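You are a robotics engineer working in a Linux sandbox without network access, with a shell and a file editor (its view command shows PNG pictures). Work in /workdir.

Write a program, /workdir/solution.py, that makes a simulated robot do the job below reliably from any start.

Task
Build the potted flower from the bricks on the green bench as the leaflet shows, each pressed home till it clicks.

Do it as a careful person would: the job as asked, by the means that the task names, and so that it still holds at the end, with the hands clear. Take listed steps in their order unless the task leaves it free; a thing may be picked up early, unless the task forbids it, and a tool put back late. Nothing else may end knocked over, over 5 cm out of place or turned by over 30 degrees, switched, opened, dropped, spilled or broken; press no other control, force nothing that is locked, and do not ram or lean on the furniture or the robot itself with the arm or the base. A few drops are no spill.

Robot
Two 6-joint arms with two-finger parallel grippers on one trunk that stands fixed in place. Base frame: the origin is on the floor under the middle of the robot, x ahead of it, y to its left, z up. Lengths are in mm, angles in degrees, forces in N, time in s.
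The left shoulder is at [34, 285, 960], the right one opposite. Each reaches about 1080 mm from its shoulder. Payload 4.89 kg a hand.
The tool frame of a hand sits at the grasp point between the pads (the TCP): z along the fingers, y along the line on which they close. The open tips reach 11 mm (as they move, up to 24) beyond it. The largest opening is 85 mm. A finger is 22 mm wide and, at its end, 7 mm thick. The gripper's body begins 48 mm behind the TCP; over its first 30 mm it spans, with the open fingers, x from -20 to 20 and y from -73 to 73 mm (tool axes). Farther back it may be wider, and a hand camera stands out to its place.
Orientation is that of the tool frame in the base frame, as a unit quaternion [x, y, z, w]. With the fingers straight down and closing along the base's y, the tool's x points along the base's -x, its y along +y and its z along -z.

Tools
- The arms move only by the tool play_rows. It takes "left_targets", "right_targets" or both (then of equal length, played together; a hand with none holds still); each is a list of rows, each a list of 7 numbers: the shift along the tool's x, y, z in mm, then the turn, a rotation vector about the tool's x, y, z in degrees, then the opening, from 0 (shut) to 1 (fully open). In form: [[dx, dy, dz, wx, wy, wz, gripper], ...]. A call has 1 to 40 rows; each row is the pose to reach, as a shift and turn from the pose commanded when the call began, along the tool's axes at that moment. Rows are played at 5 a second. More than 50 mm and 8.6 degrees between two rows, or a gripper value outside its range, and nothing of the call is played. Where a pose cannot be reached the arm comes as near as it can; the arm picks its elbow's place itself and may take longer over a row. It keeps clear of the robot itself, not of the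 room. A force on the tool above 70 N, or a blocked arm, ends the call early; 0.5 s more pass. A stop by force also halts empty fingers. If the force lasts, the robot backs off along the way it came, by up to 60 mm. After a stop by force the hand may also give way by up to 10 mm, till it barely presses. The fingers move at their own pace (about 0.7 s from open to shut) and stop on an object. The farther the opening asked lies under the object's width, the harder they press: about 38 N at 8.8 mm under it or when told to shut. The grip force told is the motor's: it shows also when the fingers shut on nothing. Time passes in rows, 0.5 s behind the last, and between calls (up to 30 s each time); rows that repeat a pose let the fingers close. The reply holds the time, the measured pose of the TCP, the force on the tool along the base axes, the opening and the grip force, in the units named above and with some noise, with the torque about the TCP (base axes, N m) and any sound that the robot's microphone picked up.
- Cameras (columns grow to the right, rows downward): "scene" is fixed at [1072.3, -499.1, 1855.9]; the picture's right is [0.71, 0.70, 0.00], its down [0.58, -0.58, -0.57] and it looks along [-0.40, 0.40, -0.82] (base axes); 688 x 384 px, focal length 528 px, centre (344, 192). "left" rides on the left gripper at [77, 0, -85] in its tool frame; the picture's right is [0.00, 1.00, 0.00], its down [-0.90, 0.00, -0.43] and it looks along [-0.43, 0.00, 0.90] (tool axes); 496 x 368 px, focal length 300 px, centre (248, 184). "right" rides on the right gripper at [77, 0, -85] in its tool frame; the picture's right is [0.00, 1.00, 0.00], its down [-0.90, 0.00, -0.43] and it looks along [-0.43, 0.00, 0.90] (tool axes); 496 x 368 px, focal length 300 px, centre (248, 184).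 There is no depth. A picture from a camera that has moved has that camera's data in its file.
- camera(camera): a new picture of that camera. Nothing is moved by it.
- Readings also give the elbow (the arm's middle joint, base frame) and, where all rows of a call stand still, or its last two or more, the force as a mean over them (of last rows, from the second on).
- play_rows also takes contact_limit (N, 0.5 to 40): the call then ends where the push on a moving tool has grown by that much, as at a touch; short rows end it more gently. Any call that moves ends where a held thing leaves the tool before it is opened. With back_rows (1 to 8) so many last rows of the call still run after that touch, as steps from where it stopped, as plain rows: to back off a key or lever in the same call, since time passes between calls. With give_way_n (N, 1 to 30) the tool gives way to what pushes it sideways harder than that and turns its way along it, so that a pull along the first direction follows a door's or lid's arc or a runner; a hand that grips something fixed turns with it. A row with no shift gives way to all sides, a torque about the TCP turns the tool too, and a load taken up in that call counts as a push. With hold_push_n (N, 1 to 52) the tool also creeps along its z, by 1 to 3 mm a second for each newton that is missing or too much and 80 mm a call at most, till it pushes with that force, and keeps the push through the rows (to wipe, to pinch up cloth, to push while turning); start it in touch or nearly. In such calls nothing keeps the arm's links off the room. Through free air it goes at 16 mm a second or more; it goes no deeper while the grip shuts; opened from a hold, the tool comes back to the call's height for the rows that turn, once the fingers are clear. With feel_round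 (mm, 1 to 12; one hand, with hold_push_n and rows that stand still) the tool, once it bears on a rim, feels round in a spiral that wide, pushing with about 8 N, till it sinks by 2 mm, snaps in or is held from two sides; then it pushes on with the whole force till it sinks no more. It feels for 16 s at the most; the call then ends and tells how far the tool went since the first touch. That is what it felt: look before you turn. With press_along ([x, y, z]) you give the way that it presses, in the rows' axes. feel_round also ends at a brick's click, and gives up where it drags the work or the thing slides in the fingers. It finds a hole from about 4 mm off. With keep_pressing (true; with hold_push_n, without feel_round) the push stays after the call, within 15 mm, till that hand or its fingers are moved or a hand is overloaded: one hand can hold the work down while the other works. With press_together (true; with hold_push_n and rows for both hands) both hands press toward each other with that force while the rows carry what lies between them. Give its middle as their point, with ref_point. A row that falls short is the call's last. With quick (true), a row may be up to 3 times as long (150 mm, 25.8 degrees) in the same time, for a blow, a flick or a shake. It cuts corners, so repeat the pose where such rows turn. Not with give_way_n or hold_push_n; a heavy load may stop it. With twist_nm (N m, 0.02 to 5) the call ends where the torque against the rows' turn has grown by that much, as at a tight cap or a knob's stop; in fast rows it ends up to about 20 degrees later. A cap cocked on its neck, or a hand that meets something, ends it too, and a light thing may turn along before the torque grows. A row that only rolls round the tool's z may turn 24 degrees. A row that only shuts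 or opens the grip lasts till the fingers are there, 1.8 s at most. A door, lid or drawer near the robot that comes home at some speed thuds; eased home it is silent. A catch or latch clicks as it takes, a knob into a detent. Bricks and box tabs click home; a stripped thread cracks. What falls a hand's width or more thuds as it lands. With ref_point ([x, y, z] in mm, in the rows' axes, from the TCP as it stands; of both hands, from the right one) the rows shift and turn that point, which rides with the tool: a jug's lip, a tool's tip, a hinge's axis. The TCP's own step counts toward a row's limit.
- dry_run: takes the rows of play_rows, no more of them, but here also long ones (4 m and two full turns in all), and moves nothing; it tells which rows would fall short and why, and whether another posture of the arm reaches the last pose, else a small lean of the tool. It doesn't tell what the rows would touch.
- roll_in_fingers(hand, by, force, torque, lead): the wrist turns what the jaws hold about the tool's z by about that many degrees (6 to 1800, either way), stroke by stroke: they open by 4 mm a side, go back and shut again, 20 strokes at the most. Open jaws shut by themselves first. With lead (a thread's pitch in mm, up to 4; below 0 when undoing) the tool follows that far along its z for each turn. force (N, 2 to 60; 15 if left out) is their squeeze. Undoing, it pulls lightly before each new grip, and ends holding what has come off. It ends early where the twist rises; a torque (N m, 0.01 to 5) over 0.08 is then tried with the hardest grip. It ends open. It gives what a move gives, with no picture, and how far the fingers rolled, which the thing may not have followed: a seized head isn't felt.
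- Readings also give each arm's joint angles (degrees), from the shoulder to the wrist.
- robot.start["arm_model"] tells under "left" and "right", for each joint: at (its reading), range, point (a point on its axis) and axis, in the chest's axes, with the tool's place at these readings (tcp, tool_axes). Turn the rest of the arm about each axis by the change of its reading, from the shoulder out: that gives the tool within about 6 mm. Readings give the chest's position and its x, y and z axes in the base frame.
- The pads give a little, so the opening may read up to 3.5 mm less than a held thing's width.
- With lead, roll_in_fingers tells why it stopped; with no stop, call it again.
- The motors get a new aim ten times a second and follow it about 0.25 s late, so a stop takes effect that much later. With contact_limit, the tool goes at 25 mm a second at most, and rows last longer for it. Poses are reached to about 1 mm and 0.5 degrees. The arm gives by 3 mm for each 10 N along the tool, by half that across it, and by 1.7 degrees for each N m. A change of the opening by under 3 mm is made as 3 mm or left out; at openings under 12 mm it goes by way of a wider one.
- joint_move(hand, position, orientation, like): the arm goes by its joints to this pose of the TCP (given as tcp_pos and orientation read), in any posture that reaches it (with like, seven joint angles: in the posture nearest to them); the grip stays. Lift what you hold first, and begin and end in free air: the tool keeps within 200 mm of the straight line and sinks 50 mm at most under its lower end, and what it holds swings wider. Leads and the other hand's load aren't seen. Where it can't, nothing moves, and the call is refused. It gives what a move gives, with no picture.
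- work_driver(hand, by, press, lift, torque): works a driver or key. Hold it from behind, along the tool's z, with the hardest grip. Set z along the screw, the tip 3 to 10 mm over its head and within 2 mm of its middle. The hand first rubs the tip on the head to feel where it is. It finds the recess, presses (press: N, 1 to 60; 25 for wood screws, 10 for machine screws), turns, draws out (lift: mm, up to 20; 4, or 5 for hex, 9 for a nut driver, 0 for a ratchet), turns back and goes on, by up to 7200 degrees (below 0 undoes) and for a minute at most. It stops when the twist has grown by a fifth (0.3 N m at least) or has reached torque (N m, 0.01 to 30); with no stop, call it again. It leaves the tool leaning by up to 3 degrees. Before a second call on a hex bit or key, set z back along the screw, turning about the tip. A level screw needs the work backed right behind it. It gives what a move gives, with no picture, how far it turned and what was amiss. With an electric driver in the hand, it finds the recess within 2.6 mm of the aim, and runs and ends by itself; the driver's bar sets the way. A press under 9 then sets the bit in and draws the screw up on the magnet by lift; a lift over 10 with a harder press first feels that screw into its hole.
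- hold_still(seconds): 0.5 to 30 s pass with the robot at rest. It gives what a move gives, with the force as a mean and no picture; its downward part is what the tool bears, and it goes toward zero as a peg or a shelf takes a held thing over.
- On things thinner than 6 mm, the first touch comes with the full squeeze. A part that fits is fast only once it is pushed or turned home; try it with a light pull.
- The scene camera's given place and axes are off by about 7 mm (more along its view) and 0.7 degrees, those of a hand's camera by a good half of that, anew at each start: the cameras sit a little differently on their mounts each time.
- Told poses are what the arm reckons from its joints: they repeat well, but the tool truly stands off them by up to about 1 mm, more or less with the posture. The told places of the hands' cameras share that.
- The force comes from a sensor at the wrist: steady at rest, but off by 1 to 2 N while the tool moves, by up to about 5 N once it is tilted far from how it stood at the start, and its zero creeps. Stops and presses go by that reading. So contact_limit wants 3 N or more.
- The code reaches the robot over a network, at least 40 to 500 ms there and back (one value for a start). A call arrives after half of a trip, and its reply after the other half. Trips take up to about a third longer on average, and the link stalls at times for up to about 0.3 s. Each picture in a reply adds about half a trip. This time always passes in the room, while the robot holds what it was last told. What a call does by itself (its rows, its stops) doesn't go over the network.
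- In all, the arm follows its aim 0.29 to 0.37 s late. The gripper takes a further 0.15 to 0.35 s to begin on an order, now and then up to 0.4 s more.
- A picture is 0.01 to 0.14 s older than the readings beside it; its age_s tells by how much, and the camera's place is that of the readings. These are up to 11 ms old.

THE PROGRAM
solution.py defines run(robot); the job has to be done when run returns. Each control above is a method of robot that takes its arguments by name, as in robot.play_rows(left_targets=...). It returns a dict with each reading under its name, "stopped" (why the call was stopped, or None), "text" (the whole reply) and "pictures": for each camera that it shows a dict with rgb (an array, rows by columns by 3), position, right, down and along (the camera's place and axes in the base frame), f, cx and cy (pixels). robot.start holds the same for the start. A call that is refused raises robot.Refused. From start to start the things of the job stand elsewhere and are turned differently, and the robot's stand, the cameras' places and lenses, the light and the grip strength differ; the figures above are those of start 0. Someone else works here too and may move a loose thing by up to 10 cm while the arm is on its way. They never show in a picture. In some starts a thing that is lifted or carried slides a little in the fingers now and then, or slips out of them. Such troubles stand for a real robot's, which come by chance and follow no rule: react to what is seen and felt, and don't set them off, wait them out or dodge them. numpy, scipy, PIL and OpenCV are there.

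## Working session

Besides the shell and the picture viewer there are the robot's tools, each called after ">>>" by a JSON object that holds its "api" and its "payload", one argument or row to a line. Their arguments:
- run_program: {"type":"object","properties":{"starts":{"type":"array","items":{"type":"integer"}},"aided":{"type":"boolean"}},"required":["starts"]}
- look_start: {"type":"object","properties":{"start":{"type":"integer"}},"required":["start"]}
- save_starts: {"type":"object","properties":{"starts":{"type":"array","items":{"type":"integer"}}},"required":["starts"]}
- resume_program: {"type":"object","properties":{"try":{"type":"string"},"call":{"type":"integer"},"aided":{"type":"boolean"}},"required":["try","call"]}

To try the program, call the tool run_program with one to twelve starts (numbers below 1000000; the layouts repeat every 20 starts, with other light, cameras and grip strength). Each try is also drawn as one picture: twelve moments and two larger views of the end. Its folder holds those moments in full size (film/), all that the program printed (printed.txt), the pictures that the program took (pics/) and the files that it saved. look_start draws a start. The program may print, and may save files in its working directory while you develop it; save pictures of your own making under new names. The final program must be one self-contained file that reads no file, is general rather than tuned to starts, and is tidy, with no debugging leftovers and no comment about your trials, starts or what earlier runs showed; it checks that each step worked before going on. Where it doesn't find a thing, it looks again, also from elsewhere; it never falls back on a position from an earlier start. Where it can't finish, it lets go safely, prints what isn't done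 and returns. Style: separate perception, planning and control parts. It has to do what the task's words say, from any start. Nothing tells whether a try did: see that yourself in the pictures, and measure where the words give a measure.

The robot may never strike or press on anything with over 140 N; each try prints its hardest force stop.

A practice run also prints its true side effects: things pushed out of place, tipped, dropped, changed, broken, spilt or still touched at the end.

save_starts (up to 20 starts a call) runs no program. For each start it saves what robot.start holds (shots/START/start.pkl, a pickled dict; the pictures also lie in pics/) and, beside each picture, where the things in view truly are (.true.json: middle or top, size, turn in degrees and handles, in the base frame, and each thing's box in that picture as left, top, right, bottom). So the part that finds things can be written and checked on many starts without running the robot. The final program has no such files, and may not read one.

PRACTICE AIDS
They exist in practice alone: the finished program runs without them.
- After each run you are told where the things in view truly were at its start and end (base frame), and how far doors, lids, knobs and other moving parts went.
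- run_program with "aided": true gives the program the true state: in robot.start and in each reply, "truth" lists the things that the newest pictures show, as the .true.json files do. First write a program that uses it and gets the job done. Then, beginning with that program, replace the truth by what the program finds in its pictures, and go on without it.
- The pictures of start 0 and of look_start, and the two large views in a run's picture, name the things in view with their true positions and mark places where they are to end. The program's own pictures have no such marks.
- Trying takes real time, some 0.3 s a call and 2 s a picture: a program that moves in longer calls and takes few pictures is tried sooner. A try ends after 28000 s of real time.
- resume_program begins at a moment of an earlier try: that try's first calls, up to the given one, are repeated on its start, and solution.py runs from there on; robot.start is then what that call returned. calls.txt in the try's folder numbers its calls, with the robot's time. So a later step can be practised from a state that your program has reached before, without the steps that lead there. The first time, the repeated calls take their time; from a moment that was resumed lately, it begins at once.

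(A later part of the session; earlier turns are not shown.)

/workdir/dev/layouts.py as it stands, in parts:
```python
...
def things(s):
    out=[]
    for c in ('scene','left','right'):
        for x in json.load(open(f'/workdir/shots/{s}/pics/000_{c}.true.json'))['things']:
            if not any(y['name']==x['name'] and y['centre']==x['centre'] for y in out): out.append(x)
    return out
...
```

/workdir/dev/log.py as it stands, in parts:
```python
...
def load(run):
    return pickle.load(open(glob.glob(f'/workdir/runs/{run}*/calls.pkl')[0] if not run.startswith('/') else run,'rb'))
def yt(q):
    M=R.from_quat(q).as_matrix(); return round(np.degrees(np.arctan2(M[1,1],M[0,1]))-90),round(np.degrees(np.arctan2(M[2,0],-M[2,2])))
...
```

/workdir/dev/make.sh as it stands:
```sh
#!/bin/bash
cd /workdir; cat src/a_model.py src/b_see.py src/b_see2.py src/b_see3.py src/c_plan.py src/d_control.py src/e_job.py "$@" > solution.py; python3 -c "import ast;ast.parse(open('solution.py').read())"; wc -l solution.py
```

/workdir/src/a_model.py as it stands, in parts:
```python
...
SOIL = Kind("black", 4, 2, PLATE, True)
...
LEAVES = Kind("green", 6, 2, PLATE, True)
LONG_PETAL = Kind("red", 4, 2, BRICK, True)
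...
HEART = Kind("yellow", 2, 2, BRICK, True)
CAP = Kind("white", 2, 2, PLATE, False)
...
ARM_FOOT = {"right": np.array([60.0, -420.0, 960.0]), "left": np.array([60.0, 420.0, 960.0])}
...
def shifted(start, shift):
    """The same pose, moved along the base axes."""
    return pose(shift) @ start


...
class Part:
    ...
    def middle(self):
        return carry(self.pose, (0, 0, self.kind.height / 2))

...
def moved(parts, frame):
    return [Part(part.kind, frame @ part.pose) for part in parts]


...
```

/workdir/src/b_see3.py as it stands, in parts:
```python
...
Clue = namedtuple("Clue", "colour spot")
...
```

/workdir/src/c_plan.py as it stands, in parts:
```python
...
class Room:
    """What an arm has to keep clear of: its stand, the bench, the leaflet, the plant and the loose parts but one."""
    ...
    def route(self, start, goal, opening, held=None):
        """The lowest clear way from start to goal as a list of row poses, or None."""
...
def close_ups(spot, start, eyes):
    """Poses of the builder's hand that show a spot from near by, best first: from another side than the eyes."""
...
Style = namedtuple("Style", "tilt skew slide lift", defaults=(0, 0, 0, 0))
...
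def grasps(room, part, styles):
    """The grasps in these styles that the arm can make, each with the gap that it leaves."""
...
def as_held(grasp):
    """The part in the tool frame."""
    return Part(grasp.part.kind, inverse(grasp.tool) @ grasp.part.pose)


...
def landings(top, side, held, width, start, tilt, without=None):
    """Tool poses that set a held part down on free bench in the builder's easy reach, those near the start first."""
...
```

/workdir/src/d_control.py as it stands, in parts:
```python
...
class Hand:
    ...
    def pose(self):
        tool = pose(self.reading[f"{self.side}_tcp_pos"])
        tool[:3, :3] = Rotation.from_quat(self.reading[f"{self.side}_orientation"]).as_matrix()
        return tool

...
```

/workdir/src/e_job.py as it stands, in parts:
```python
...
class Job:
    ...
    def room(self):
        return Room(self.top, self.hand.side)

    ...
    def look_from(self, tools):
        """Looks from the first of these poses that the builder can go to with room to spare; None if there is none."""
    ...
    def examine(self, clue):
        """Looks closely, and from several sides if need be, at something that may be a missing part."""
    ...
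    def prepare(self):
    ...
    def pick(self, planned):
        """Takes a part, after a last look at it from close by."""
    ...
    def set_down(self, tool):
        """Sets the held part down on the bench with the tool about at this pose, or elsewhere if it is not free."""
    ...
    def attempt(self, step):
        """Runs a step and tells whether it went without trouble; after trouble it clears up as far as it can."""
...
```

```bash
cd /workdir; cat > dev/wrap.py <<'EOF'

# ---- development logger (not part of the final program)
import pickle as _pickle, time as _time, traceback as _tb, resource as _res, builtins as _b
_run=run
class _Proxy:
    def __init__(s,r):
        s._r=r; s.start=r.start; s.Refused=r.Refused; s.n=0; s.pics=0; s.f=open('calls.pkl','wb'); _pickle.dump(r.start,s.f)
    def __getattr__(s,n):
        f=getattr(s._r,n)
        def g(**kw):
            s.n+=1; s.pics+=n=='camera'
            try: r=f(**kw)
            except Exception as e:
                _pickle.dump((n,kw,{'refused':str(e)}),s.f); raise
            _pickle.dump((n,kw,r),s.f); s.f.flush()
            if 'leant' in r.get('text',''): print('!!!',[l for l in r['text'].split('\n') if 'leant' in l])
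            return r
        return g
def run(robot):
    global print
    p=_Proxy(robot); log=open('log.txt','w'); t=_time.time(); short=[]
    def print(*a):
        s=' '.join(map(str,a)); log.write(f'{p.n} {s}\n'); log.flush()
        if not s.startswith(('  ','Step','Moving')): short.append(f'{p.n} {s[:110]}')
    try: globals().get('experiment',_run)(p)
    except Exception: print('CRASH',_tb.format_exc()[-100:]); log.write(_tb.format_exc())
    finally:
        p.f.close(); log.close()
        _b.print('\n'.join(short[-4:]))
        _b.print(f'{len(short)} notes, {p.n} calls, {p.pics} pics, cpu {_time.process_time():.0f}s, real {_time.time()-t:.0f}s, rss {_res.getrusage(0).ru_maxrss//1024}MB')
EOF
python3 - <<'EOF'
p='/workdir/dev/log.py'; s=open(p).read()
s=s.replace('''    return pickle.load(open(glob.glob(f'/workdir/runs/{run}*/calls.pkl')[0] if not run.startswith('/') else run,'rb'))
''','''    f=open(sorted(glob.glob(f'/workdir/runs/{run}*/calls.pkl'),key=len)[0] if not run.startswith('/') else run,'rb'); s=pickle.load(f)
    if 'calls' in s: return s
    calls=[]
    try:
        while True: calls.append(pickle.load(f))
    except (EOFError,pickle.UnpicklingError): pass
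    return dict(start=s,calls=calls)
''')
open(p,'w').write(s)
EOF
cat > dev/x_flip.py <<'EOF'

def flip(job,part,turn):
    top=job.top; room=Room(top,'right',part)
    for t0 in ((-45,-30) if turn<100 else (-45,)):
        for g,gap in sorted(grasps(room,part,[Style(t0)]),key=lambda o:(o[0].width<40,-o[1])):
            held=as_held(g)
            for tool in islice(landings(top,'right',held,g.width,g.tool,t0+turn,part),30):
                up=moved([held],tool)[0].pose[2,2]
                if up<part.pose[2,2]-0.5 and room.route(shifted(g.tool,(0,0,30)),shifted(tool,(0,0,30)),g.width,held):
                    print('flip',part.kind,t0,g.width,part.middle.round(),tool[:3,3].round())
                    job.pick(g); job.set_down(tool); return tool
    print('no flip for',part.kind)

def flips(job):
    top=job.top
    for kind,turn in ((HEART,90),(LONG_PETAL,90),(SOIL,116),(CAP,116),(LEAVES,116)):
        def go():
            part=min((p for p in top.loose if p.kind==kind),key=lambda p:abs(np.linalg.norm(p.middle-ARM_FOOT['right'])-650))
            for k in range(2 if turn==90 else 1):
                tool=flip(job,part,turn)
                if tool is None: return
                job.examine(Clue(kind.colour,np.append(tool[:2,3],750)))
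                near=[p for p in top.loose if p.kind==kind and np.linalg.norm(p.middle[:2]-tool[:2,3])<80]
                print('after',[(p.middle.round(),p.pose[:3,2].round(2)) for p in near])
                if not near: return
                part=near[0]
            job.look_from(close_ups(part.middle,job.hand.pose,[]))
        job.attempt(go)

def experiment(robot):
    base=[t for t in robot.start['truth'] if 'base plate' in t['name']][0]['centre']
    if base[1]>-200: return _run(robot)
    job=Job(robot); job.prepare(); flips(job)
EOF
cd dev; python3 - <<'EOF'
from layouts import things
print([(s,[t['centre'][:2] for t in things(s) if 'base plate' in t['name']]) for s in range(20)])
EOF
cd ..; dev/make.sh dev/wrap.py dev/x_flip.py; (nohup bash -c 'while true; do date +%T; free -m | sed -n 2p; ps -eo pcpu,rss,cmd --sort=-pcpu | head -8 | cut -c1-100; sleep 60; done' > /tmp/mon.txt 2>&1 &)
```

```text
[(0, [[598.0, -29.0]]), (1, [[606.0, -26.0]]), (2, [[627.0, 77.0]]), (3, [[472.0, -33.0]]), (4, [[501.0, 75.0]]), (5, [[643.0, -93.0]]), (6, [[711.0, -86.0]]), (7, [[584.0, -98.0]]), (8, [[516.0, -150.0]]), (9, [[484.0, -6.0]]), (10, [[612.0, 130.0]]), (11, [[550.0, -438.0]]), (12, [[500.0, 46.0]]), (13, [[775.0, -50.0]]), (14, [[566.0, -83.0]]), (15, [[604.0, -36.0]]), (16, [[651.0, -64.0]]), (17, [[629.0, -96.0]]), (18, [[676.0, -33.0]]), (19, [[704.0, 116.0]])]
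2085 solution.py
```

```bash
cd /workdir; ls; ls src dev runs; wc -l src/*; cat dev/make.sh; tail -3 /tmp/mon.txt
```

```text
dev
pics
runs
shots
solution.py
src
start0
dev:
colours.py
common.py
exp1.py
far.py
layouts.py
leaf.json
leaf2.json
leaf_dev.py
lib0.py
log.py
make.sh
mont.py
replay.py
t_cal.py
t_det.py
t_dims.py
t_fk.py
t_held.py
t_ik.py
t_leaf.py
t_leaf2.py
t_mount.py
t_plan.py
t_probe.py
t_rep.py
t_top.py
wrap.py
x_flip.py
x_probe.py

runs:
002_start0
003_start19
004_start0
005_start0
006_start0
007_start0
008_start0
008_start17
009_start0
009_start19
009_start2
009_start7
010_start7

src:
a_model.py
b_see.py
b_see2.py
b_see3.py
c_plan.py
d_control.py
e_job.py
  258 src/a_model.py
  363 src/b_see.py
   56 src/b_see2.py
  427 src/b_see3.py
  379 src/c_plan.py
  104 src/d_control.py
  435 src/e_job.py
 2022 total
#!/bin/bash
cd /workdir; cat src/a_model.py src/b_see.py src/b_see2.py src/b_see3.py src/c_plan.py src/d_control.py src/e_job.py "$@" > solution.py; python3 -c "import ast;ast.parse(open('solution.py').read())"; wc -l solution.py
 0.0     0 [kworker/1:2-virtio_vsock]
 0.0     0 [rcu_preempt]
 0.0     0 [kworker/0:1-cgroup_pidlist_destroy]
```

```bash
cd /workdir; cat src/a_model.py src/b_see.py
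```

```text
"""Builds the potted flower of the brick leaflet.

The file has five parts: what is known beforehand (bricks, leaflet, robot), perception, planning,
control, and the job itself. Lengths are in mm, angles in degrees, forces in N; a pose is a 4 x 4 matrix.
"""
from collections import namedtuple
from dataclasses import dataclass
from functools import cached_property, lru_cache
from itertools import islice

import cv2
import numpy as np
from scipy.optimize import least_squares
from scipy.spatial.transform import Rotation

# ======================================================================================================
# What is known beforehand
# ======================================================================================================

PITCH, PLAY = 16.0, 0.2
BRICK, PLATE = 19.2, 6.4
STUD_HEIGHT, STUD_RADIUS, STUD_BORE, BEVEL = 4.2, 4.65, 2.85, 0.15
USUAL_BENCH_HEIGHT = 740.0


class Kind(namedtuple("Kind", "colour long wide height studded")):
    """A sort of part. Its frame sits in the middle of its underside, x along its length, z up."""

    @property
    def size(self):
        return np.array([self.long * PITCH - PLAY, self.wide * PITCH - PLAY, self.height])

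    @property
    def top(self):
        return self.height + STUD_HEIGHT * self.studded

    @property
    def studs(self):
        grid = [((i - (self.long - 1) / 2) * PITCH, (j - (self.wide - 1) / 2) * PITCH)
                for i in range(self.long) for j in range(self.wide)]
        return np.array(grid if self.studded else []).reshape(-1, 2)

    @property
    def symmetry(self):
        """The smallest turn about its upright that leaves it looking the same."""
        return 90 if self.long == self.wide else 180

    def __str__(self):
        sort = "brick" if self.height == BRICK else "plate" if self.studded else "tile"
        return f"{self.colour} {self.wide}x{self.long} {sort}"


BASE = Kind("blue", 6, 6, PLATE, True)
POT = Kind("orange", 4, 2, BRICK, True)
SOIL = Kind("black", 4, 2, PLATE, True)
STEM = Kind("green", 2, 2, BRICK, True)
LEAVES = Kind("green", 6, 2, PLATE, True)
LONG_PETAL = Kind("red", 4, 2, BRICK, True)
SHORT_PETAL = Kind("red", 2, 2, BRICK, True)
HEART = Kind("yellow", 2, 2, BRICK, True)
CAP = Kind("white", 2, 2, PLATE, False)

# The leaflet's steps 2 to 11, layer on layer over the base plate: (kind, x, y in studs, turn).
LAYERS = (
    ((POT, 0, -1, 0), (POT, 0, 1, 0)),
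    ((POT, -1, 0, 90), (POT, 1, 0, 90)),
    ((SOIL, 0, -1, 0), (SOIL, 0, 1, 0)),
    ((STEM, 0, 0, 0),),
    ((LEAVES, 0, 0, 0),),
    ((STEM, 0, 0, 0),),
    ((LONG_PETAL, 0, 0, 0),),
    ((HEART, 0, 0, 0), (SHORT_PETAL, -2, 0, 0), (SHORT_PETAL, 2, 0, 0)),
    ((LONG_PETAL, 0, 0, 0),),
    ((CAP, 0, 0, 0),),
)

LEAFLET_WIDTH, LEAFLET_HEIGHT, LEAFLET_DEPTH, LEAFLET_LEAN = 420.0, 297.0, 193.0, 27.0

ARM_FOOT = {"right": np.array([60.0, -420.0, 960.0]), "left": np.array([60.0, 420.0, 960.0])}
ARM_INWARD = {"right": 1.0, "left": -1.0}
UPPER_ARM, FOREARM, WRIST_ASIDE, WRIST_AHEAD, WRIST_TO_TCP = 425.0, 392.0, 136.0, 100.0, 242.0
FULL_OPENING, FINGER_WIDTH = 85.0, 22.0
CORNERS = np.array([(x, y, z) for x in (-1, 1) for y in (-1, 1) for z in (-1, 1)])
CAMERA_MOUNT = np.array([[0, -0.90251, -0.43067, 76.9], [1, 0, 0, 0], [0, -0.43067, 0.90251, -84.3], [0, 0, 0, 1]])


def tip_reach(opening):
    """How far the fingertips stand beyond the TCP: they swing on links as they close."""
    return np.sqrt(57.5 ** 2 - (opening / 2 - 5.5) ** 2) - 33.1


def pose(position=(0, 0, 0), turn=(0, 0, 0)):
    """A pose from a position and a rotation vector."""
    result = np.eye(4)
    result[:3, :3] = cv2.Rodrigues(np.radians(np.array(turn, float)))[0]
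    result[:3, 3] = position
    return result


def level_pose(x, y, z, yaw):
    return pose((x, y, z), (0, 0, yaw))


def shifted(start, shift):
    """The same pose, moved along the base axes."""
    return pose(shift) @ start


def inverse(frame):
    return np.linalg.inv(frame)


def carry(frame, points):
    return np.asarray(points) @ frame[:3, :3].T + frame[:3, 3]


def heading(vector):
    return np.degrees(np.arctan2(vector[..., 1], vector[..., 0]))


def wrap(angle, period=360.0):
    return (angle + period / 2) % period - period / 2


def distance(first, second):
    return np.linalg.norm(first[:3, 3] - second[:3, 3])


def turn_between(first, second):
    return np.degrees(np.arccos(np.clip((np.sum(first[:3, :3] * second[:3, :3]) - 1) / 2, -1, 1)))


def tool_pose(position, yaw, tilt=0.0):
    """Fingers down, turned by yaw, then tilted about their closing line; a positive tilt lifts the camera.

    Arrays of positions and angles give a stack of poses.
    """
    x, y, z, yaw, tilt = np.broadcast_arrays(*np.moveaxis(position, -1, 0), np.radians(yaw), np.radians(tilt))
    cos, sin, down, lean, zero = np.cos(yaw), np.sin(yaw), -np.cos(tilt), np.sin(tilt), np.zeros(x.shape)
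    rows = np.array([[down * cos, -sin, -lean * cos, x], [down * sin, cos, -lean * sin, y],
                     [lean, zero, down, z], [zero, zero, zero, zero + 1]])
    return np.moveaxis(rows, (0, 1), (-2, -1))


def yaw_and_tilt(tool):
    yaw = heading(tool[:3, 1]) - 90
    return yaw, np.degrees(np.arctan2(tool[2, 0], -tool[2, 2]))


@lru_cache(maxsize=None)
def hand_balls(opening):
    """Balls (x, y, z, radius in the tool frame) that cover the fingers, and those that cover the rest."""
    half, tip = opening / 2, tip_reach(opening)
    fingers = [(x, side * (half + radius), tip - back, radius) for side in (-1, 1)
               for back, radius in ((3.5, 3.5), (9, 4), (15, 5), (22, 6), (30, 7))
               for x in np.linspace(radius - 11, 11 - radius, 4)]
    joint, knuckle = np.array([half + 22, tip - 51]), np.array([59, -80])
    body = [(x, side * y, z, 10) for side in (-1, 1) for x in (-9, 9)
            for y, z in [(half + 11, tip - 40)] + [joint + (knuckle - joint) * t for t in (0, 0.33, 0.66, 1)]]
    body += [(0, y, -70, 22) for y in (-36, -12, 12, 36)] + [(0, 0, -100, 39), (50, 0, -105, 20)]
    body += [(84, y, -97, 27) for y in (-10, 10)]
    return np.array(fingers), np.array(body, float)


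def leaflet_boxes(foot, margin):
    """The leaning board and the prop behind it; their frame is in the middle of the board's lower edge."""
    board = foot @ pose(turn=(-LEAFLET_LEAN, 0, 0)) @ pose((0, 2, LEAFLET_HEIGHT / 2))
    prop = foot @ pose((0, LEAFLET_DEPTH - 55, 75))
    return [(board, np.array([LEAFLET_WIDTH / 2, 2, LEAFLET_HEIGHT / 2]) + margin),
            (prop, np.array([LEAFLET_WIDTH / 2, 55, 75]) + margin)]


def stand_boxes(side):
    """What a hand may meet of the robot itself: the beam, the post on it, and the other arm when it is parked."""
    return [(pose((0, 0, 905)), np.array([140, 560, 65])), (pose((0, 0, 1050)), np.array([70, 70, 450])),
            (pose((50, 440 * ARM_INWARD[side], 1200)), np.array([200, 170, 260]))]


def corners_of(box):
    frame, half = box
    return carry(frame, CORNERS * half)


def box_gaps(centres, radii, boxes, ample):
    """For each row of balls: the least gap between them and any of the boxes, but no more than `ample`."""
    gaps, radii = np.full(centres.shape[:2], ample), np.broadcast_to(radii, centres.shape[:2])
    low, high = (centres - radii[..., None] - ample), (centres + radii[..., None] + ample)
    least, most = low.min((0, 1), initial=np.inf), high.max((0, 1), initial=-np.inf)
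    for frame, half in boxes:
        middle, extent = frame[:3, 3], np.abs(frame[:3, :3]) @ half
        if (least < middle + extent).all() and (most > middle - extent).all():
            near = (low[..., 2] < middle[2] + extent[2]) & (low[..., 0] < middle[0] + extent[0])
            outside = np.abs((centres[near] - middle) @ frame[:3, :3]) - half
            apart = np.linalg.norm(np.maximum(outside, 0), axis=1) + np.minimum(outside.max(1), 0)
            gaps[near] = np.minimum(gaps[near], apart - radii[near])
    return gaps.min(1)


Slot = namedtuple("Slot", "step kind place")


def leaflet_slots():
    """Where each part belongs in the base plate's frame, in building order."""
    slots, floor = [], BASE.height
    for step, layer in enumerate(LAYERS, start=2):
        slots += [Slot(step, kind, level_pose(x * PITCH, y * PITCH, floor, turn)) for kind, x, y, turn in layer]
        floor += layer[0][0].height
    return slots


SLOTS = leaflet_slots()
KINDS = tuple(dict.fromkeys(slot.kind for slot in SLOTS))


@dataclass(eq=False)
class Part:
    kind: Kind
    pose: np.ndarray

    @property
    def middle(self):
        return carry(self.pose, (0, 0, self.kind.height / 2))

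    @property
    def upright(self):
        return self.pose[2, 2] > 0.99

    @cached_property
    def box(self):
        """Its bounds with the studs, as (pose of the middle, half sizes)."""
        half = np.append(self.kind.size[:2], self.kind.top) / 2
        return self.pose @ pose((0, 0, half[2])), half

    @property
    def lowest(self):
        return corners_of(self.box)[:, 2].min()

    def stands_on(self, height):
        return self.upright and abs(self.pose[2, 3] - height) < 2.5


def put_down(part, height):
    """The part raised or lowered till it lies on a level top."""
    return Part(part.kind, shifted(part.pose, (0, 0, height - part.lowest)))


def moved(parts, frame):
    return [Part(part.kind, frame @ part.pose) for part in parts]


def assembly(base_pose, count):
    """The base plate with the first so many parts on it."""
    return [Part(BASE, base_pose)] + [Part(slot.kind, base_pose @ slot.place) for slot in SLOTS[:count]]


class Trouble(Exception):
    """A step that did not work out; the job decides what to try next."""


# ======================================================================================================
# Perception
# ======================================================================================================

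LABELS = {name: number for number, name in
          enumerate(("other", "bench", "grey", "white", "black", "red", "orange", "yellow", "green", "blue"))}
BENCH_COLOUR = np.float32([120, 150, 128])
STUD_TRUST, EDGE_ERROR = 0.5, 1.5
FINE_REACHES = (4, 3, 2, 1.5, 1.2, 1.2)
ON_BENCH, ANY_HEIGHT = (10, 10, 0.3, 0.05, 0.05, 10), (10, 10, 8, 0.5, 0.5, 10)


def sample(image, pixels):
    """The image, interpolated at an array (rows x columns x 2) of pixel places."""
    return cv2.remap(image, np.float32(pixels - 0.5), None, cv2.INTER_LINEAR, borderMode=cv2.BORDER_REPLICATE)


class View:
    """One picture with its camera. `fix` is how the camera truly sits against its told place, if that is known."""

    def __init__(self, picture, fix=None, opening=None):
        self.told = pose(picture["position"])
        self.told[:3, :3] = Rotation.from_matrix(np.c_[picture["right"], picture["down"], picture["along"]]).as_matrix()
        self.picture, self.opening = picture, opening
        self.fix, self.spread, self.doubt = (np.eye(4), ANY_HEIGHT, 6.0) if fix is None else (fix, ON_BENCH, 1.5)
        self.focal, self.centre = picture["f"], np.array([picture["cx"], picture["cy"]])
        self.rgb = np.float32(picture["rgb"])
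        self.size = np.array(self.rgb.shape[1::-1])

    @property
    def camera(self):
        return self.told @ self.fix

    @property
    def tool(self):
        return self.told @ inverse(CAMERA_MOUNT)

    def pinhole(self, local):
        return self.focal * local[..., :2] / np.maximum(local[..., 2:], 1.0) + self.centre

    def project(self, points):
        return self.pinhole(carry(inverse(self.camera), points))

    def scale_at(self, point):
        """Pixels for each millimetre."""
        return self.focal / max(carry(inverse(self.camera), point)[2], 1.0)

    def on_level(self, pixels, height):
        """Where the rays through these pixels meet a level plane."""
        flat = (np.asarray(pixels, float) - self.centre) / self.focal
        rays = np.concatenate([flat, np.ones_like(flat[..., :1])], -1) @ self.camera[:3, :3].T
        return self.camera[:3, 3] + rays * ((self.camera[2, 3] - height) / np.maximum(-rays[..., 2:], 1e-3))

    def look_up(self, image, pixels):
        at = np.clip(pixels, 0, self.size - 1).astype(np.int32)
        return image[at[..., 1], at[..., 0]]

    def cover(self, solids):
        """A mask of where convex solids show, each given by its corners."""
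        mask = np.zeros(self.rgb.shape[:2], np.uint8)
        for corners in solids:
            if carry(inverse(self.camera), corners)[:, 2].max() > 10:
                hull = cv2.convexHull(np.int32(np.clip(self.project(corners) - 0.5, -1e4, 1e4) * 8))
                cv2.fillConvexPoly(mask, hull, 1, shift=3)
        return mask > 0

    def silhouette(self, parts):
        return self.cover(carry(part.pose, solid) for part in parts for solid in solid_model(part.kind))

    @cached_property
    def open_field(self):
        """A mask of the pixels that are neither on the border nor behind the hand's own fingers."""
        mask = np.zeros(self.rgb.shape[:2], np.uint8)
        mask[3:-3, 3:-3] = 1
        if self.opening is not None:
            balls = np.vstack(hand_balls(round(self.opening)))
            local = carry(inverse(CAMERA_MOUNT @ self.fix), balls[:, :3])
            for middle, radius in zip(local, balls[:, 3]):
                if middle[2] > 2 * radius:
                    spot = tuple(int(value) for value in self.pinhole(middle))
                    cv2.circle(mask, spot, int(self.focal * (1.25 * radius + self.doubt) / middle[2]), 0, -1)
        return mask > 0

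    @cached_property
    def smooth(self):
        return cv2.GaussianBlur(self.rgb, (0, 0), 0.7)

    @cached_property
    def labels(self):
        """A colour name for each pixel, judged against the bench round it to cancel light and colour cast."""
        image = cv2.GaussianBlur(self.rgb, (0, 0), 1.0)
        hue, saturation, value = cv2.split(cv2.cvtColor(image / 255, cv2.COLOR_RGB2HSV))
        bench = (hue > 70) & (hue < 190) & (saturation > 0.08) & (saturation < 0.42) & (value > 0.2)
        usual = np.median(image[bench], 0) if bench.sum() > 500 else BENCH_COLOUR
        for _ in range(2):
            weighted = np.dstack([image, np.ones_like(hue)]) * bench[..., None]
            local = cv2.GaussianBlur(cv2.resize(weighted, None, fx=0.125, fy=0.125, interpolation=cv2.INTER_AREA),
                                     (0, 0), 4)
            local = cv2.resize((local[..., :3] + 0.02 * usual) / (local[..., 3:] + 0.02), tuple(self.size))
            hue, saturation, value = cv2.split(cv2.cvtColor(image / local * BENCH_COLOUR / 150, cv2.COLOR_RGB2HSV))
            bench = (hue > 95) & (hue < 175) & (saturation > 0.115) & (saturation < 0.36) & (value > 0.4)
        hue = (hue + 40) % 360 - 40
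        pale = saturation < 0.115
        tests = {"bench": bench,
                 "white": (saturation < 0.2) & (value > 1.15),
                 "black": ((saturation < 0.38) & (value < 0.45)) | (pale & (value < 0.7)),
                 "grey": pale,
                 "red": (hue < 11) & (saturation > 0.2),
                 "orange": (hue < 34) & (saturation > 0.25),
                 "yellow": (hue > 34) & (hue < 65) & (saturation > 0.3),
                 "green": (hue > 105) & (hue < 165) & (saturation > 0.36),
                 "blue": (hue > 200) & (hue < 255)}
        return np.select(list(tests.values()), [LABELS[name] for name in tests]).astype(np.uint8)

    def shows(self, *colours):
        return np.any([self.labels == LABELS[colour] for colour in colours], 0) & self.open_field

    @cached_property
    def slopes(self):
        return [cv2.Sobel(self.smooth, cv2.CV_32F, 1 - axis, axis, scale=0.125) for axis in (0, 1)]

    @cached_property
    def noise(self):
        """The colour slope (levels for each pixel) that grain alone makes."""
        return max(0.8, float(np.median(np.linalg.norm(self.slopes[0][::3, ::3], axis=2))))

    @cached_property
    def grain(self):
        """Edge directions as complex numbers of doubled angle: size 1 on a clear edge, 0 on plain ground."""
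        x, y = self.slopes
        xx, yy, xy = (cv2.GaussianBlur((a * b).sum(2), (0, 0), 0.8) for a, b in ((x, x), (y, y), (x, y)))
        return np.complex64((xx - yy + 2j * xy) / (xx + yy + (4 * self.noise) ** 2) * self.open_field)


@lru_cache(maxsize=None)
def solid_model(kind):
    """The corners of a part's body and of each of its studs."""
    angles = np.arange(8) * np.pi / 4
    stud = np.array([(STUD_RADIUS * np.cos(a), STUD_RADIUS * np.sin(a), z)
                     for a in angles for z in (kind.height, kind.top)])
    return [(CORNERS + (0, 0, 1)) * kind.size / 2] + [stud + (x, y, 0) for x, y in kind.studs]


@lru_cache(maxsize=None)
def edge_model(kind):
    """Points on a part's edges, each as five rows: place, direction, the two faces' normals, the faces' widths."""
    rows, size, axes = [], kind.size - (2 * BEVEL, 2 * BEVEL, 0), np.eye(3)
    for along, first, second in ((0, 1, 2), (1, 0, 2), (2, 0, 1)):
        for a, b in ((-1, -1), (-1, 1), (1, -1), (1, 1)):
            corner = (a * axes[first] + b * axes[second] + axes[2]) * size / 2
            for t in np.linspace(-1, 1, int(size[along] / 2.2)) * (size[along] / 2 - 1.5):
                rows.append((corner + t * axes[along], axes[along], a * axes[first], b * axes[second],
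                             (size[second], size[first], 0)))
    for x, y in kind.studs:
        for radius, phase in ((STUD_RADIUS, 0.0), (STUD_BORE, 0.5)):
            for angle in (np.arange(10) + phase) * np.pi / 5:
                c, s = np.cos(angle), np.sin(angle)
                rows.append(((x + radius * c, y + radius * s, kind.top), (-s, c, 0), axes[2], axes[2], (99, 99, 1)))
    return np.array(rows, float)


def hidden_by(part, eye, points):
    """Which of the points the part's body or studs hide from the eye."""
    to_part = inverse(part.pose)
    start = carry(to_part, points)
    way = carry(to_part, eye) - start
    way[np.abs(way) < 1e-9] = 1e-9
    half = part.kind.size / 2 - (BEVEL, BEVEL, 0) - 0.05
    low, high = ((0, 0, part.kind.height / 2) + np.array([-half, half])[:, None] - start) / way
    enter, leave = np.minimum(low, high).max(1), np.maximum(low, high).min(1)
    hidden = (enter < leave) & (leave > 0)
    if part.kind.studded:
        for level in part.kind.height + STUD_HEIGHT * np.array([0.0, 0.33, 0.66, 0.98]):
            t = (level - start[:, 2]) / way[:, 2]
            spot = start[:, :2] + t[:, None] * way[:, :2]
            hidden |= ((t > -1e-6) & (np.abs(spot) < half[:2]).all(1)
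                       & (np.linalg.norm(spot % PITCH - PITCH / 2, axis=1) < STUD_RADIUS + 0.3))
    return hidden


def unhidden(view, points, parts):
    eye = view.camera[:3, 3]
    seen = np.ones(len(points), bool)
    for part in parts:
        seen[seen] = ~hidden_by(part, eye, points[seen])
    return seen


def visible_edges(view, parts, others=()):
    """The edge points of the parts that face the camera unhidden: places, directions, whether on a stud."""
    eye, found = view.camera[:3, 3], []
    for part in parts:
        model = edge_model(part.kind)
        sight = carry(inverse(part.pose), eye) - model[:, 0]
        facing = np.einsum("nkj,nj->nk", model[:, 2:4], sight) / np.sum(sight ** 2, 1, keepdims=True)
        breadth = facing * model[:, 4, :2] * view.focal
        model = model[(breadth.max(1) > 0) & ((breadth.min(1) <= 0) | (breadth.min(1) > 3))]
        found.append(np.c_[carry(part.pose, model[:, 0]), model[:, 1] @ part.pose[:3, :3].T, model[:, 4, 2]])
    found = np.vstack(found)
    found = found[unhidden(view, found[:, :3], [*parts, *others])]
    return found[:, :3], found[:, 3:6], found[:, 6] > 0


def visible_faces(view, parts, others=()):
    """Points spread over the parts' unhidden faces, with the colour label that each should show."""
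    eye, points, labels = view.camera[:3, 3], [], []
    for part in parts:
        half = part.kind.size / 2
        ticks = [np.linspace(-1, 1, max(1, round(h / 4))) * (h - 4) if h > 5 else np.zeros(1) for h in half]
        for axis in range(3):
            side = np.sign((carry(inverse(part.pose), eye) - (0, 0, half[2]))[axis])
            if axis == 2 or half[2] > 5:
                grid = np.meshgrid(*[[side * half[i]] if i == axis else ticks[i] for i in range(3)])
                face = np.stack(grid, -1).reshape(-1, 3) + (0, 0, half[2] + 0.1 * (axis == 2))
                points.append(carry(part.pose, face))
                labels.append(np.full(len(face), LABELS[part.kind.colour]))
    points, labels = np.vstack(points), np.concatenate(labels)
    seen = unhidden(view, points, [*parts, *others])
    return points[seen], labels[seen]


def image_normals(view, points, directions):
    pixels = view.project(points)
    along = view.project(points + 0.1 * directions) - pixels
    along /= np.maximum(np.linalg.norm(along, axis=1, keepdims=True), 1e-9)
    return pixels, along[:, ::-1] * (1, -1)


def nearest_edges(view, pixels, normals, reach):
    """Along each normal: the offset of the most likely picture edge, and how clear it is (0 to 1)."""
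    steps = np.arange(-np.ceil(reach + 1), np.ceil(reach + 1) + 0.1, 0.5)
    line = pixels[:, None] + steps[None, :, None] * normals[:, None]
    along = (normals[:, ::-1] * (1, -1))[:, None]
    profile = sum(sample(view.smooth, line + aside * along) for aside in (-0.8, 0, 0.8)) / 3
    slope = np.linalg.norm(profile[:, 2:] - profile[:, :-2], axis=2)
    before, at, after = slope[:, :-2], slope[:, 1:-1], slope[:, 2:]
    peak = (at >= before) & (at > after)
    offsets = steps[2:-2] + 0.25 * (before - after) / np.minimum(before - 2 * at + after, -1e-6)
    merit = peak * np.sqrt(at) * np.exp(-np.minimum((offsets / reach) ** 2, 50))
    best = (np.arange(len(pixels)), merit.argmax(1))
    clear = at[best] ** 2 / (at[best] ** 2 + (5 * view.noise) ** 2)
    return np.where(peak[best], offsets[best], 0), clear * peak[best]


def align(sights, spread, reaches=FINE_REACHES):
    """Finds the numbers that lay model edges on picture edges.

    `sights(numbers)` lists (view, camera pose, parts, the pose to carry them by, things in front of them);
    `spread` is how far each number is expected to stray from zero.
    """
    spread, numbers = np.array(spread, float), np.zeros(len(spread))
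    for reach in reaches:
        matches = []
        for view, camera, parts, frame, others in sights(numbers):
            undo = view.camera @ inverse(camera) @ frame
            points, directions, on_stud = visible_edges(view, [Part(p.kind, undo @ p.pose) for p in parts], others)
            pixels, normals = image_normals(view, points, directions)
            keep = view.look_up(view.open_field, pixels) & (~on_stud | (reach <= 4))
            if keep.sum() < 12:
                return None
            pixels, normals = pixels[keep], normals[keep]
            offsets, clear = nearest_edges(view, pixels, normals, reach)
            matches.append((carry(inverse(undo), points[keep]), normals, np.sum(pixels * normals, 1) + offsets,
                            clear * np.where(on_stud[keep], STUD_TRUST, 1.0)))

        def misses(trial):
            return np.concatenate([np.sum(view.pinhole(carry(inverse(camera) @ frame, points)) * normals, 1) - aim
                                   for (view, camera, _, frame, _), (points, normals, aim, _)
                                   in zip(sights(trial), matches)])

        trust, miss = np.concatenate([match[3] for match in matches]), misses(numbers)
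        slopes = np.stack([misses(numbers + 0.01 * unit) - miss for unit in np.eye(len(spread))], 1) / 0.01
        step = np.zeros(len(spread))
        for _ in range(4):
            weights = trust / (1 + ((miss + slopes @ step) / (0.4 * reach)) ** 2) ** 2 / EDGE_ERROR ** 2
            step = -np.linalg.solve(slopes.T @ (weights[:, None] * slopes) + np.diag(spread ** -2.0),
                                    slopes.T @ (weights * miss) + numbers / spread ** 2)
        numbers = numbers + step
    return numbers


def settle(views, parts, frame, spread, others=(), pivot=None, reaches=FINE_REACHES):
    """Refines the pose of a rigid group; it may shift along and turn about the pivot's axes within `spread`."""
    pivot = pose(frame[:3, 3]) if pivot is None else pivot
    rest = inverse(pivot) @ frame

    def placed(numbers):
        return pivot @ pose(numbers[:3], numbers[3:]) @ rest

    numbers = align(lambda trial: [(view, view.camera, parts, placed(trial), others) for view in views],
                    spread, reaches)
    return frame if numbers is None else placed(numbers)


Match = namedtuple("Match", "edges colour seen")


def judge(view, parts, others=()):
    """How well the picture bears the parts out: the share of edges, of colour, and of the parts that is in view."""
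    points, directions, on_stud = visible_edges(view, parts, others)
    pixels, normals = image_normals(view, points, directions)
    keep = view.look_up(view.open_field, pixels)
    faces, labels = visible_faces(view, parts, others)
    spots = view.project(faces)
    shown = view.look_up(view.open_field, spots)
    if keep.sum() < 12 or not shown.any():
        return Match(0.0, 0.0, 0.0)
    offsets, clear = nearest_edges(view, pixels[keep], normals[keep], 2.0)
    agree = (view.look_up(view.grain, pixels[keep]) * np.conj(normals[keep] @ (1, 1j)) ** 2).real > 0
    support = np.sqrt(clear) * agree * (np.abs(offsets) < 1.2)
    edges = np.mean([support[group].mean() for group in (on_stud[keep], ~on_stud[keep]) if group.sum() > 5])
    return Match(edges, np.mean(view.look_up(view.labels, spots[shown]) == labels[shown]), keep.mean())


def thinned(array, count):
    return array[np.linspace(0, len(array) - 1, min(len(array), count)).astype(int)]


def sweep(view, parts, frames, shifts, others=()):
    """Tries each pose at each shift in the picture; gives the one that fits best, shifted level."""
    best_score, best = -1.0, frames[0]
    for frame in frames:
        placed = moved(parts, frame)
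        points, directions, on_stud = visible_edges(view, placed, others)
        faces, labels = visible_faces(view, placed, others)
        if len(points) < 12 or not len(faces):
            continue
        spots = view.project(thinned(faces, 30))
        score = 0.5 * (view.look_up(view.labels, spots + shifts[:, None]) == thinned(labels, 30)).mean(1)
        likely = np.argsort(-score, kind="stable")[:500]
        score = score[likely]
        for group, share in ((on_stud, 0.4), (~on_stud, 0.6 if on_stud.any() else 1.0)):
            if group.any():
                pixels, normals = image_normals(view, thinned(points[group], 70), thinned(directions[group], 70))
                grain = view.look_up(view.grain, pixels + shifts[likely, None])
                score += share * (grain @ np.complex64(np.conj(normals @ (1, 1j)) ** 2)).real / len(pixels)
        if score.max() > best_score:
            middle = points.mean(0)
            way = view.on_level(view.project(middle) + shifts[likely[score.argmax()]], middle[2]) - middle
            best_score, best = score.max(), shifted(frame, way)
    return best


def shift_grid(radius, step):
    ticks = np.arange(-int(radius / step), int(radius / step) + 1) * step
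    grid = np.stack(np.meshgrid(ticks, ticks), -1).reshape(-1, 2)
    return np.float32(grid[np.linalg.norm(grid, axis=1) <= radius + 1e-6])


def turned(frame, angles):
    """The pose turned about the upright through its own origin, once for each angle."""
    return [level_pose(*frame[:3, 3], angle) @ pose(-frame[:3, 3]) @ frame for angle in angles]


def find_near(view, parts, frame, radius, angles, others=(), spread=ON_BENCH):
    """The pose of a rigid group that lies within the radius of a guess, turned by one of the angles."""
    scale = view.scale_at(frame[:3, 3])
    step = max(1.5, 1.2 * scale)
    frame = sweep(view, parts, turned(frame, angles), shift_grid(radius * scale, step), others)
    frame = sweep(view, parts, turned(frame, (-4, -2, 0, 2, 4)), shift_grid(3 * step, step / 2), others)
    loose_height = spread[2] > 2
    return settle([view], parts, frame, spread, others, reaches=(7, 5, 5) * loose_height + FINE_REACHES)
```

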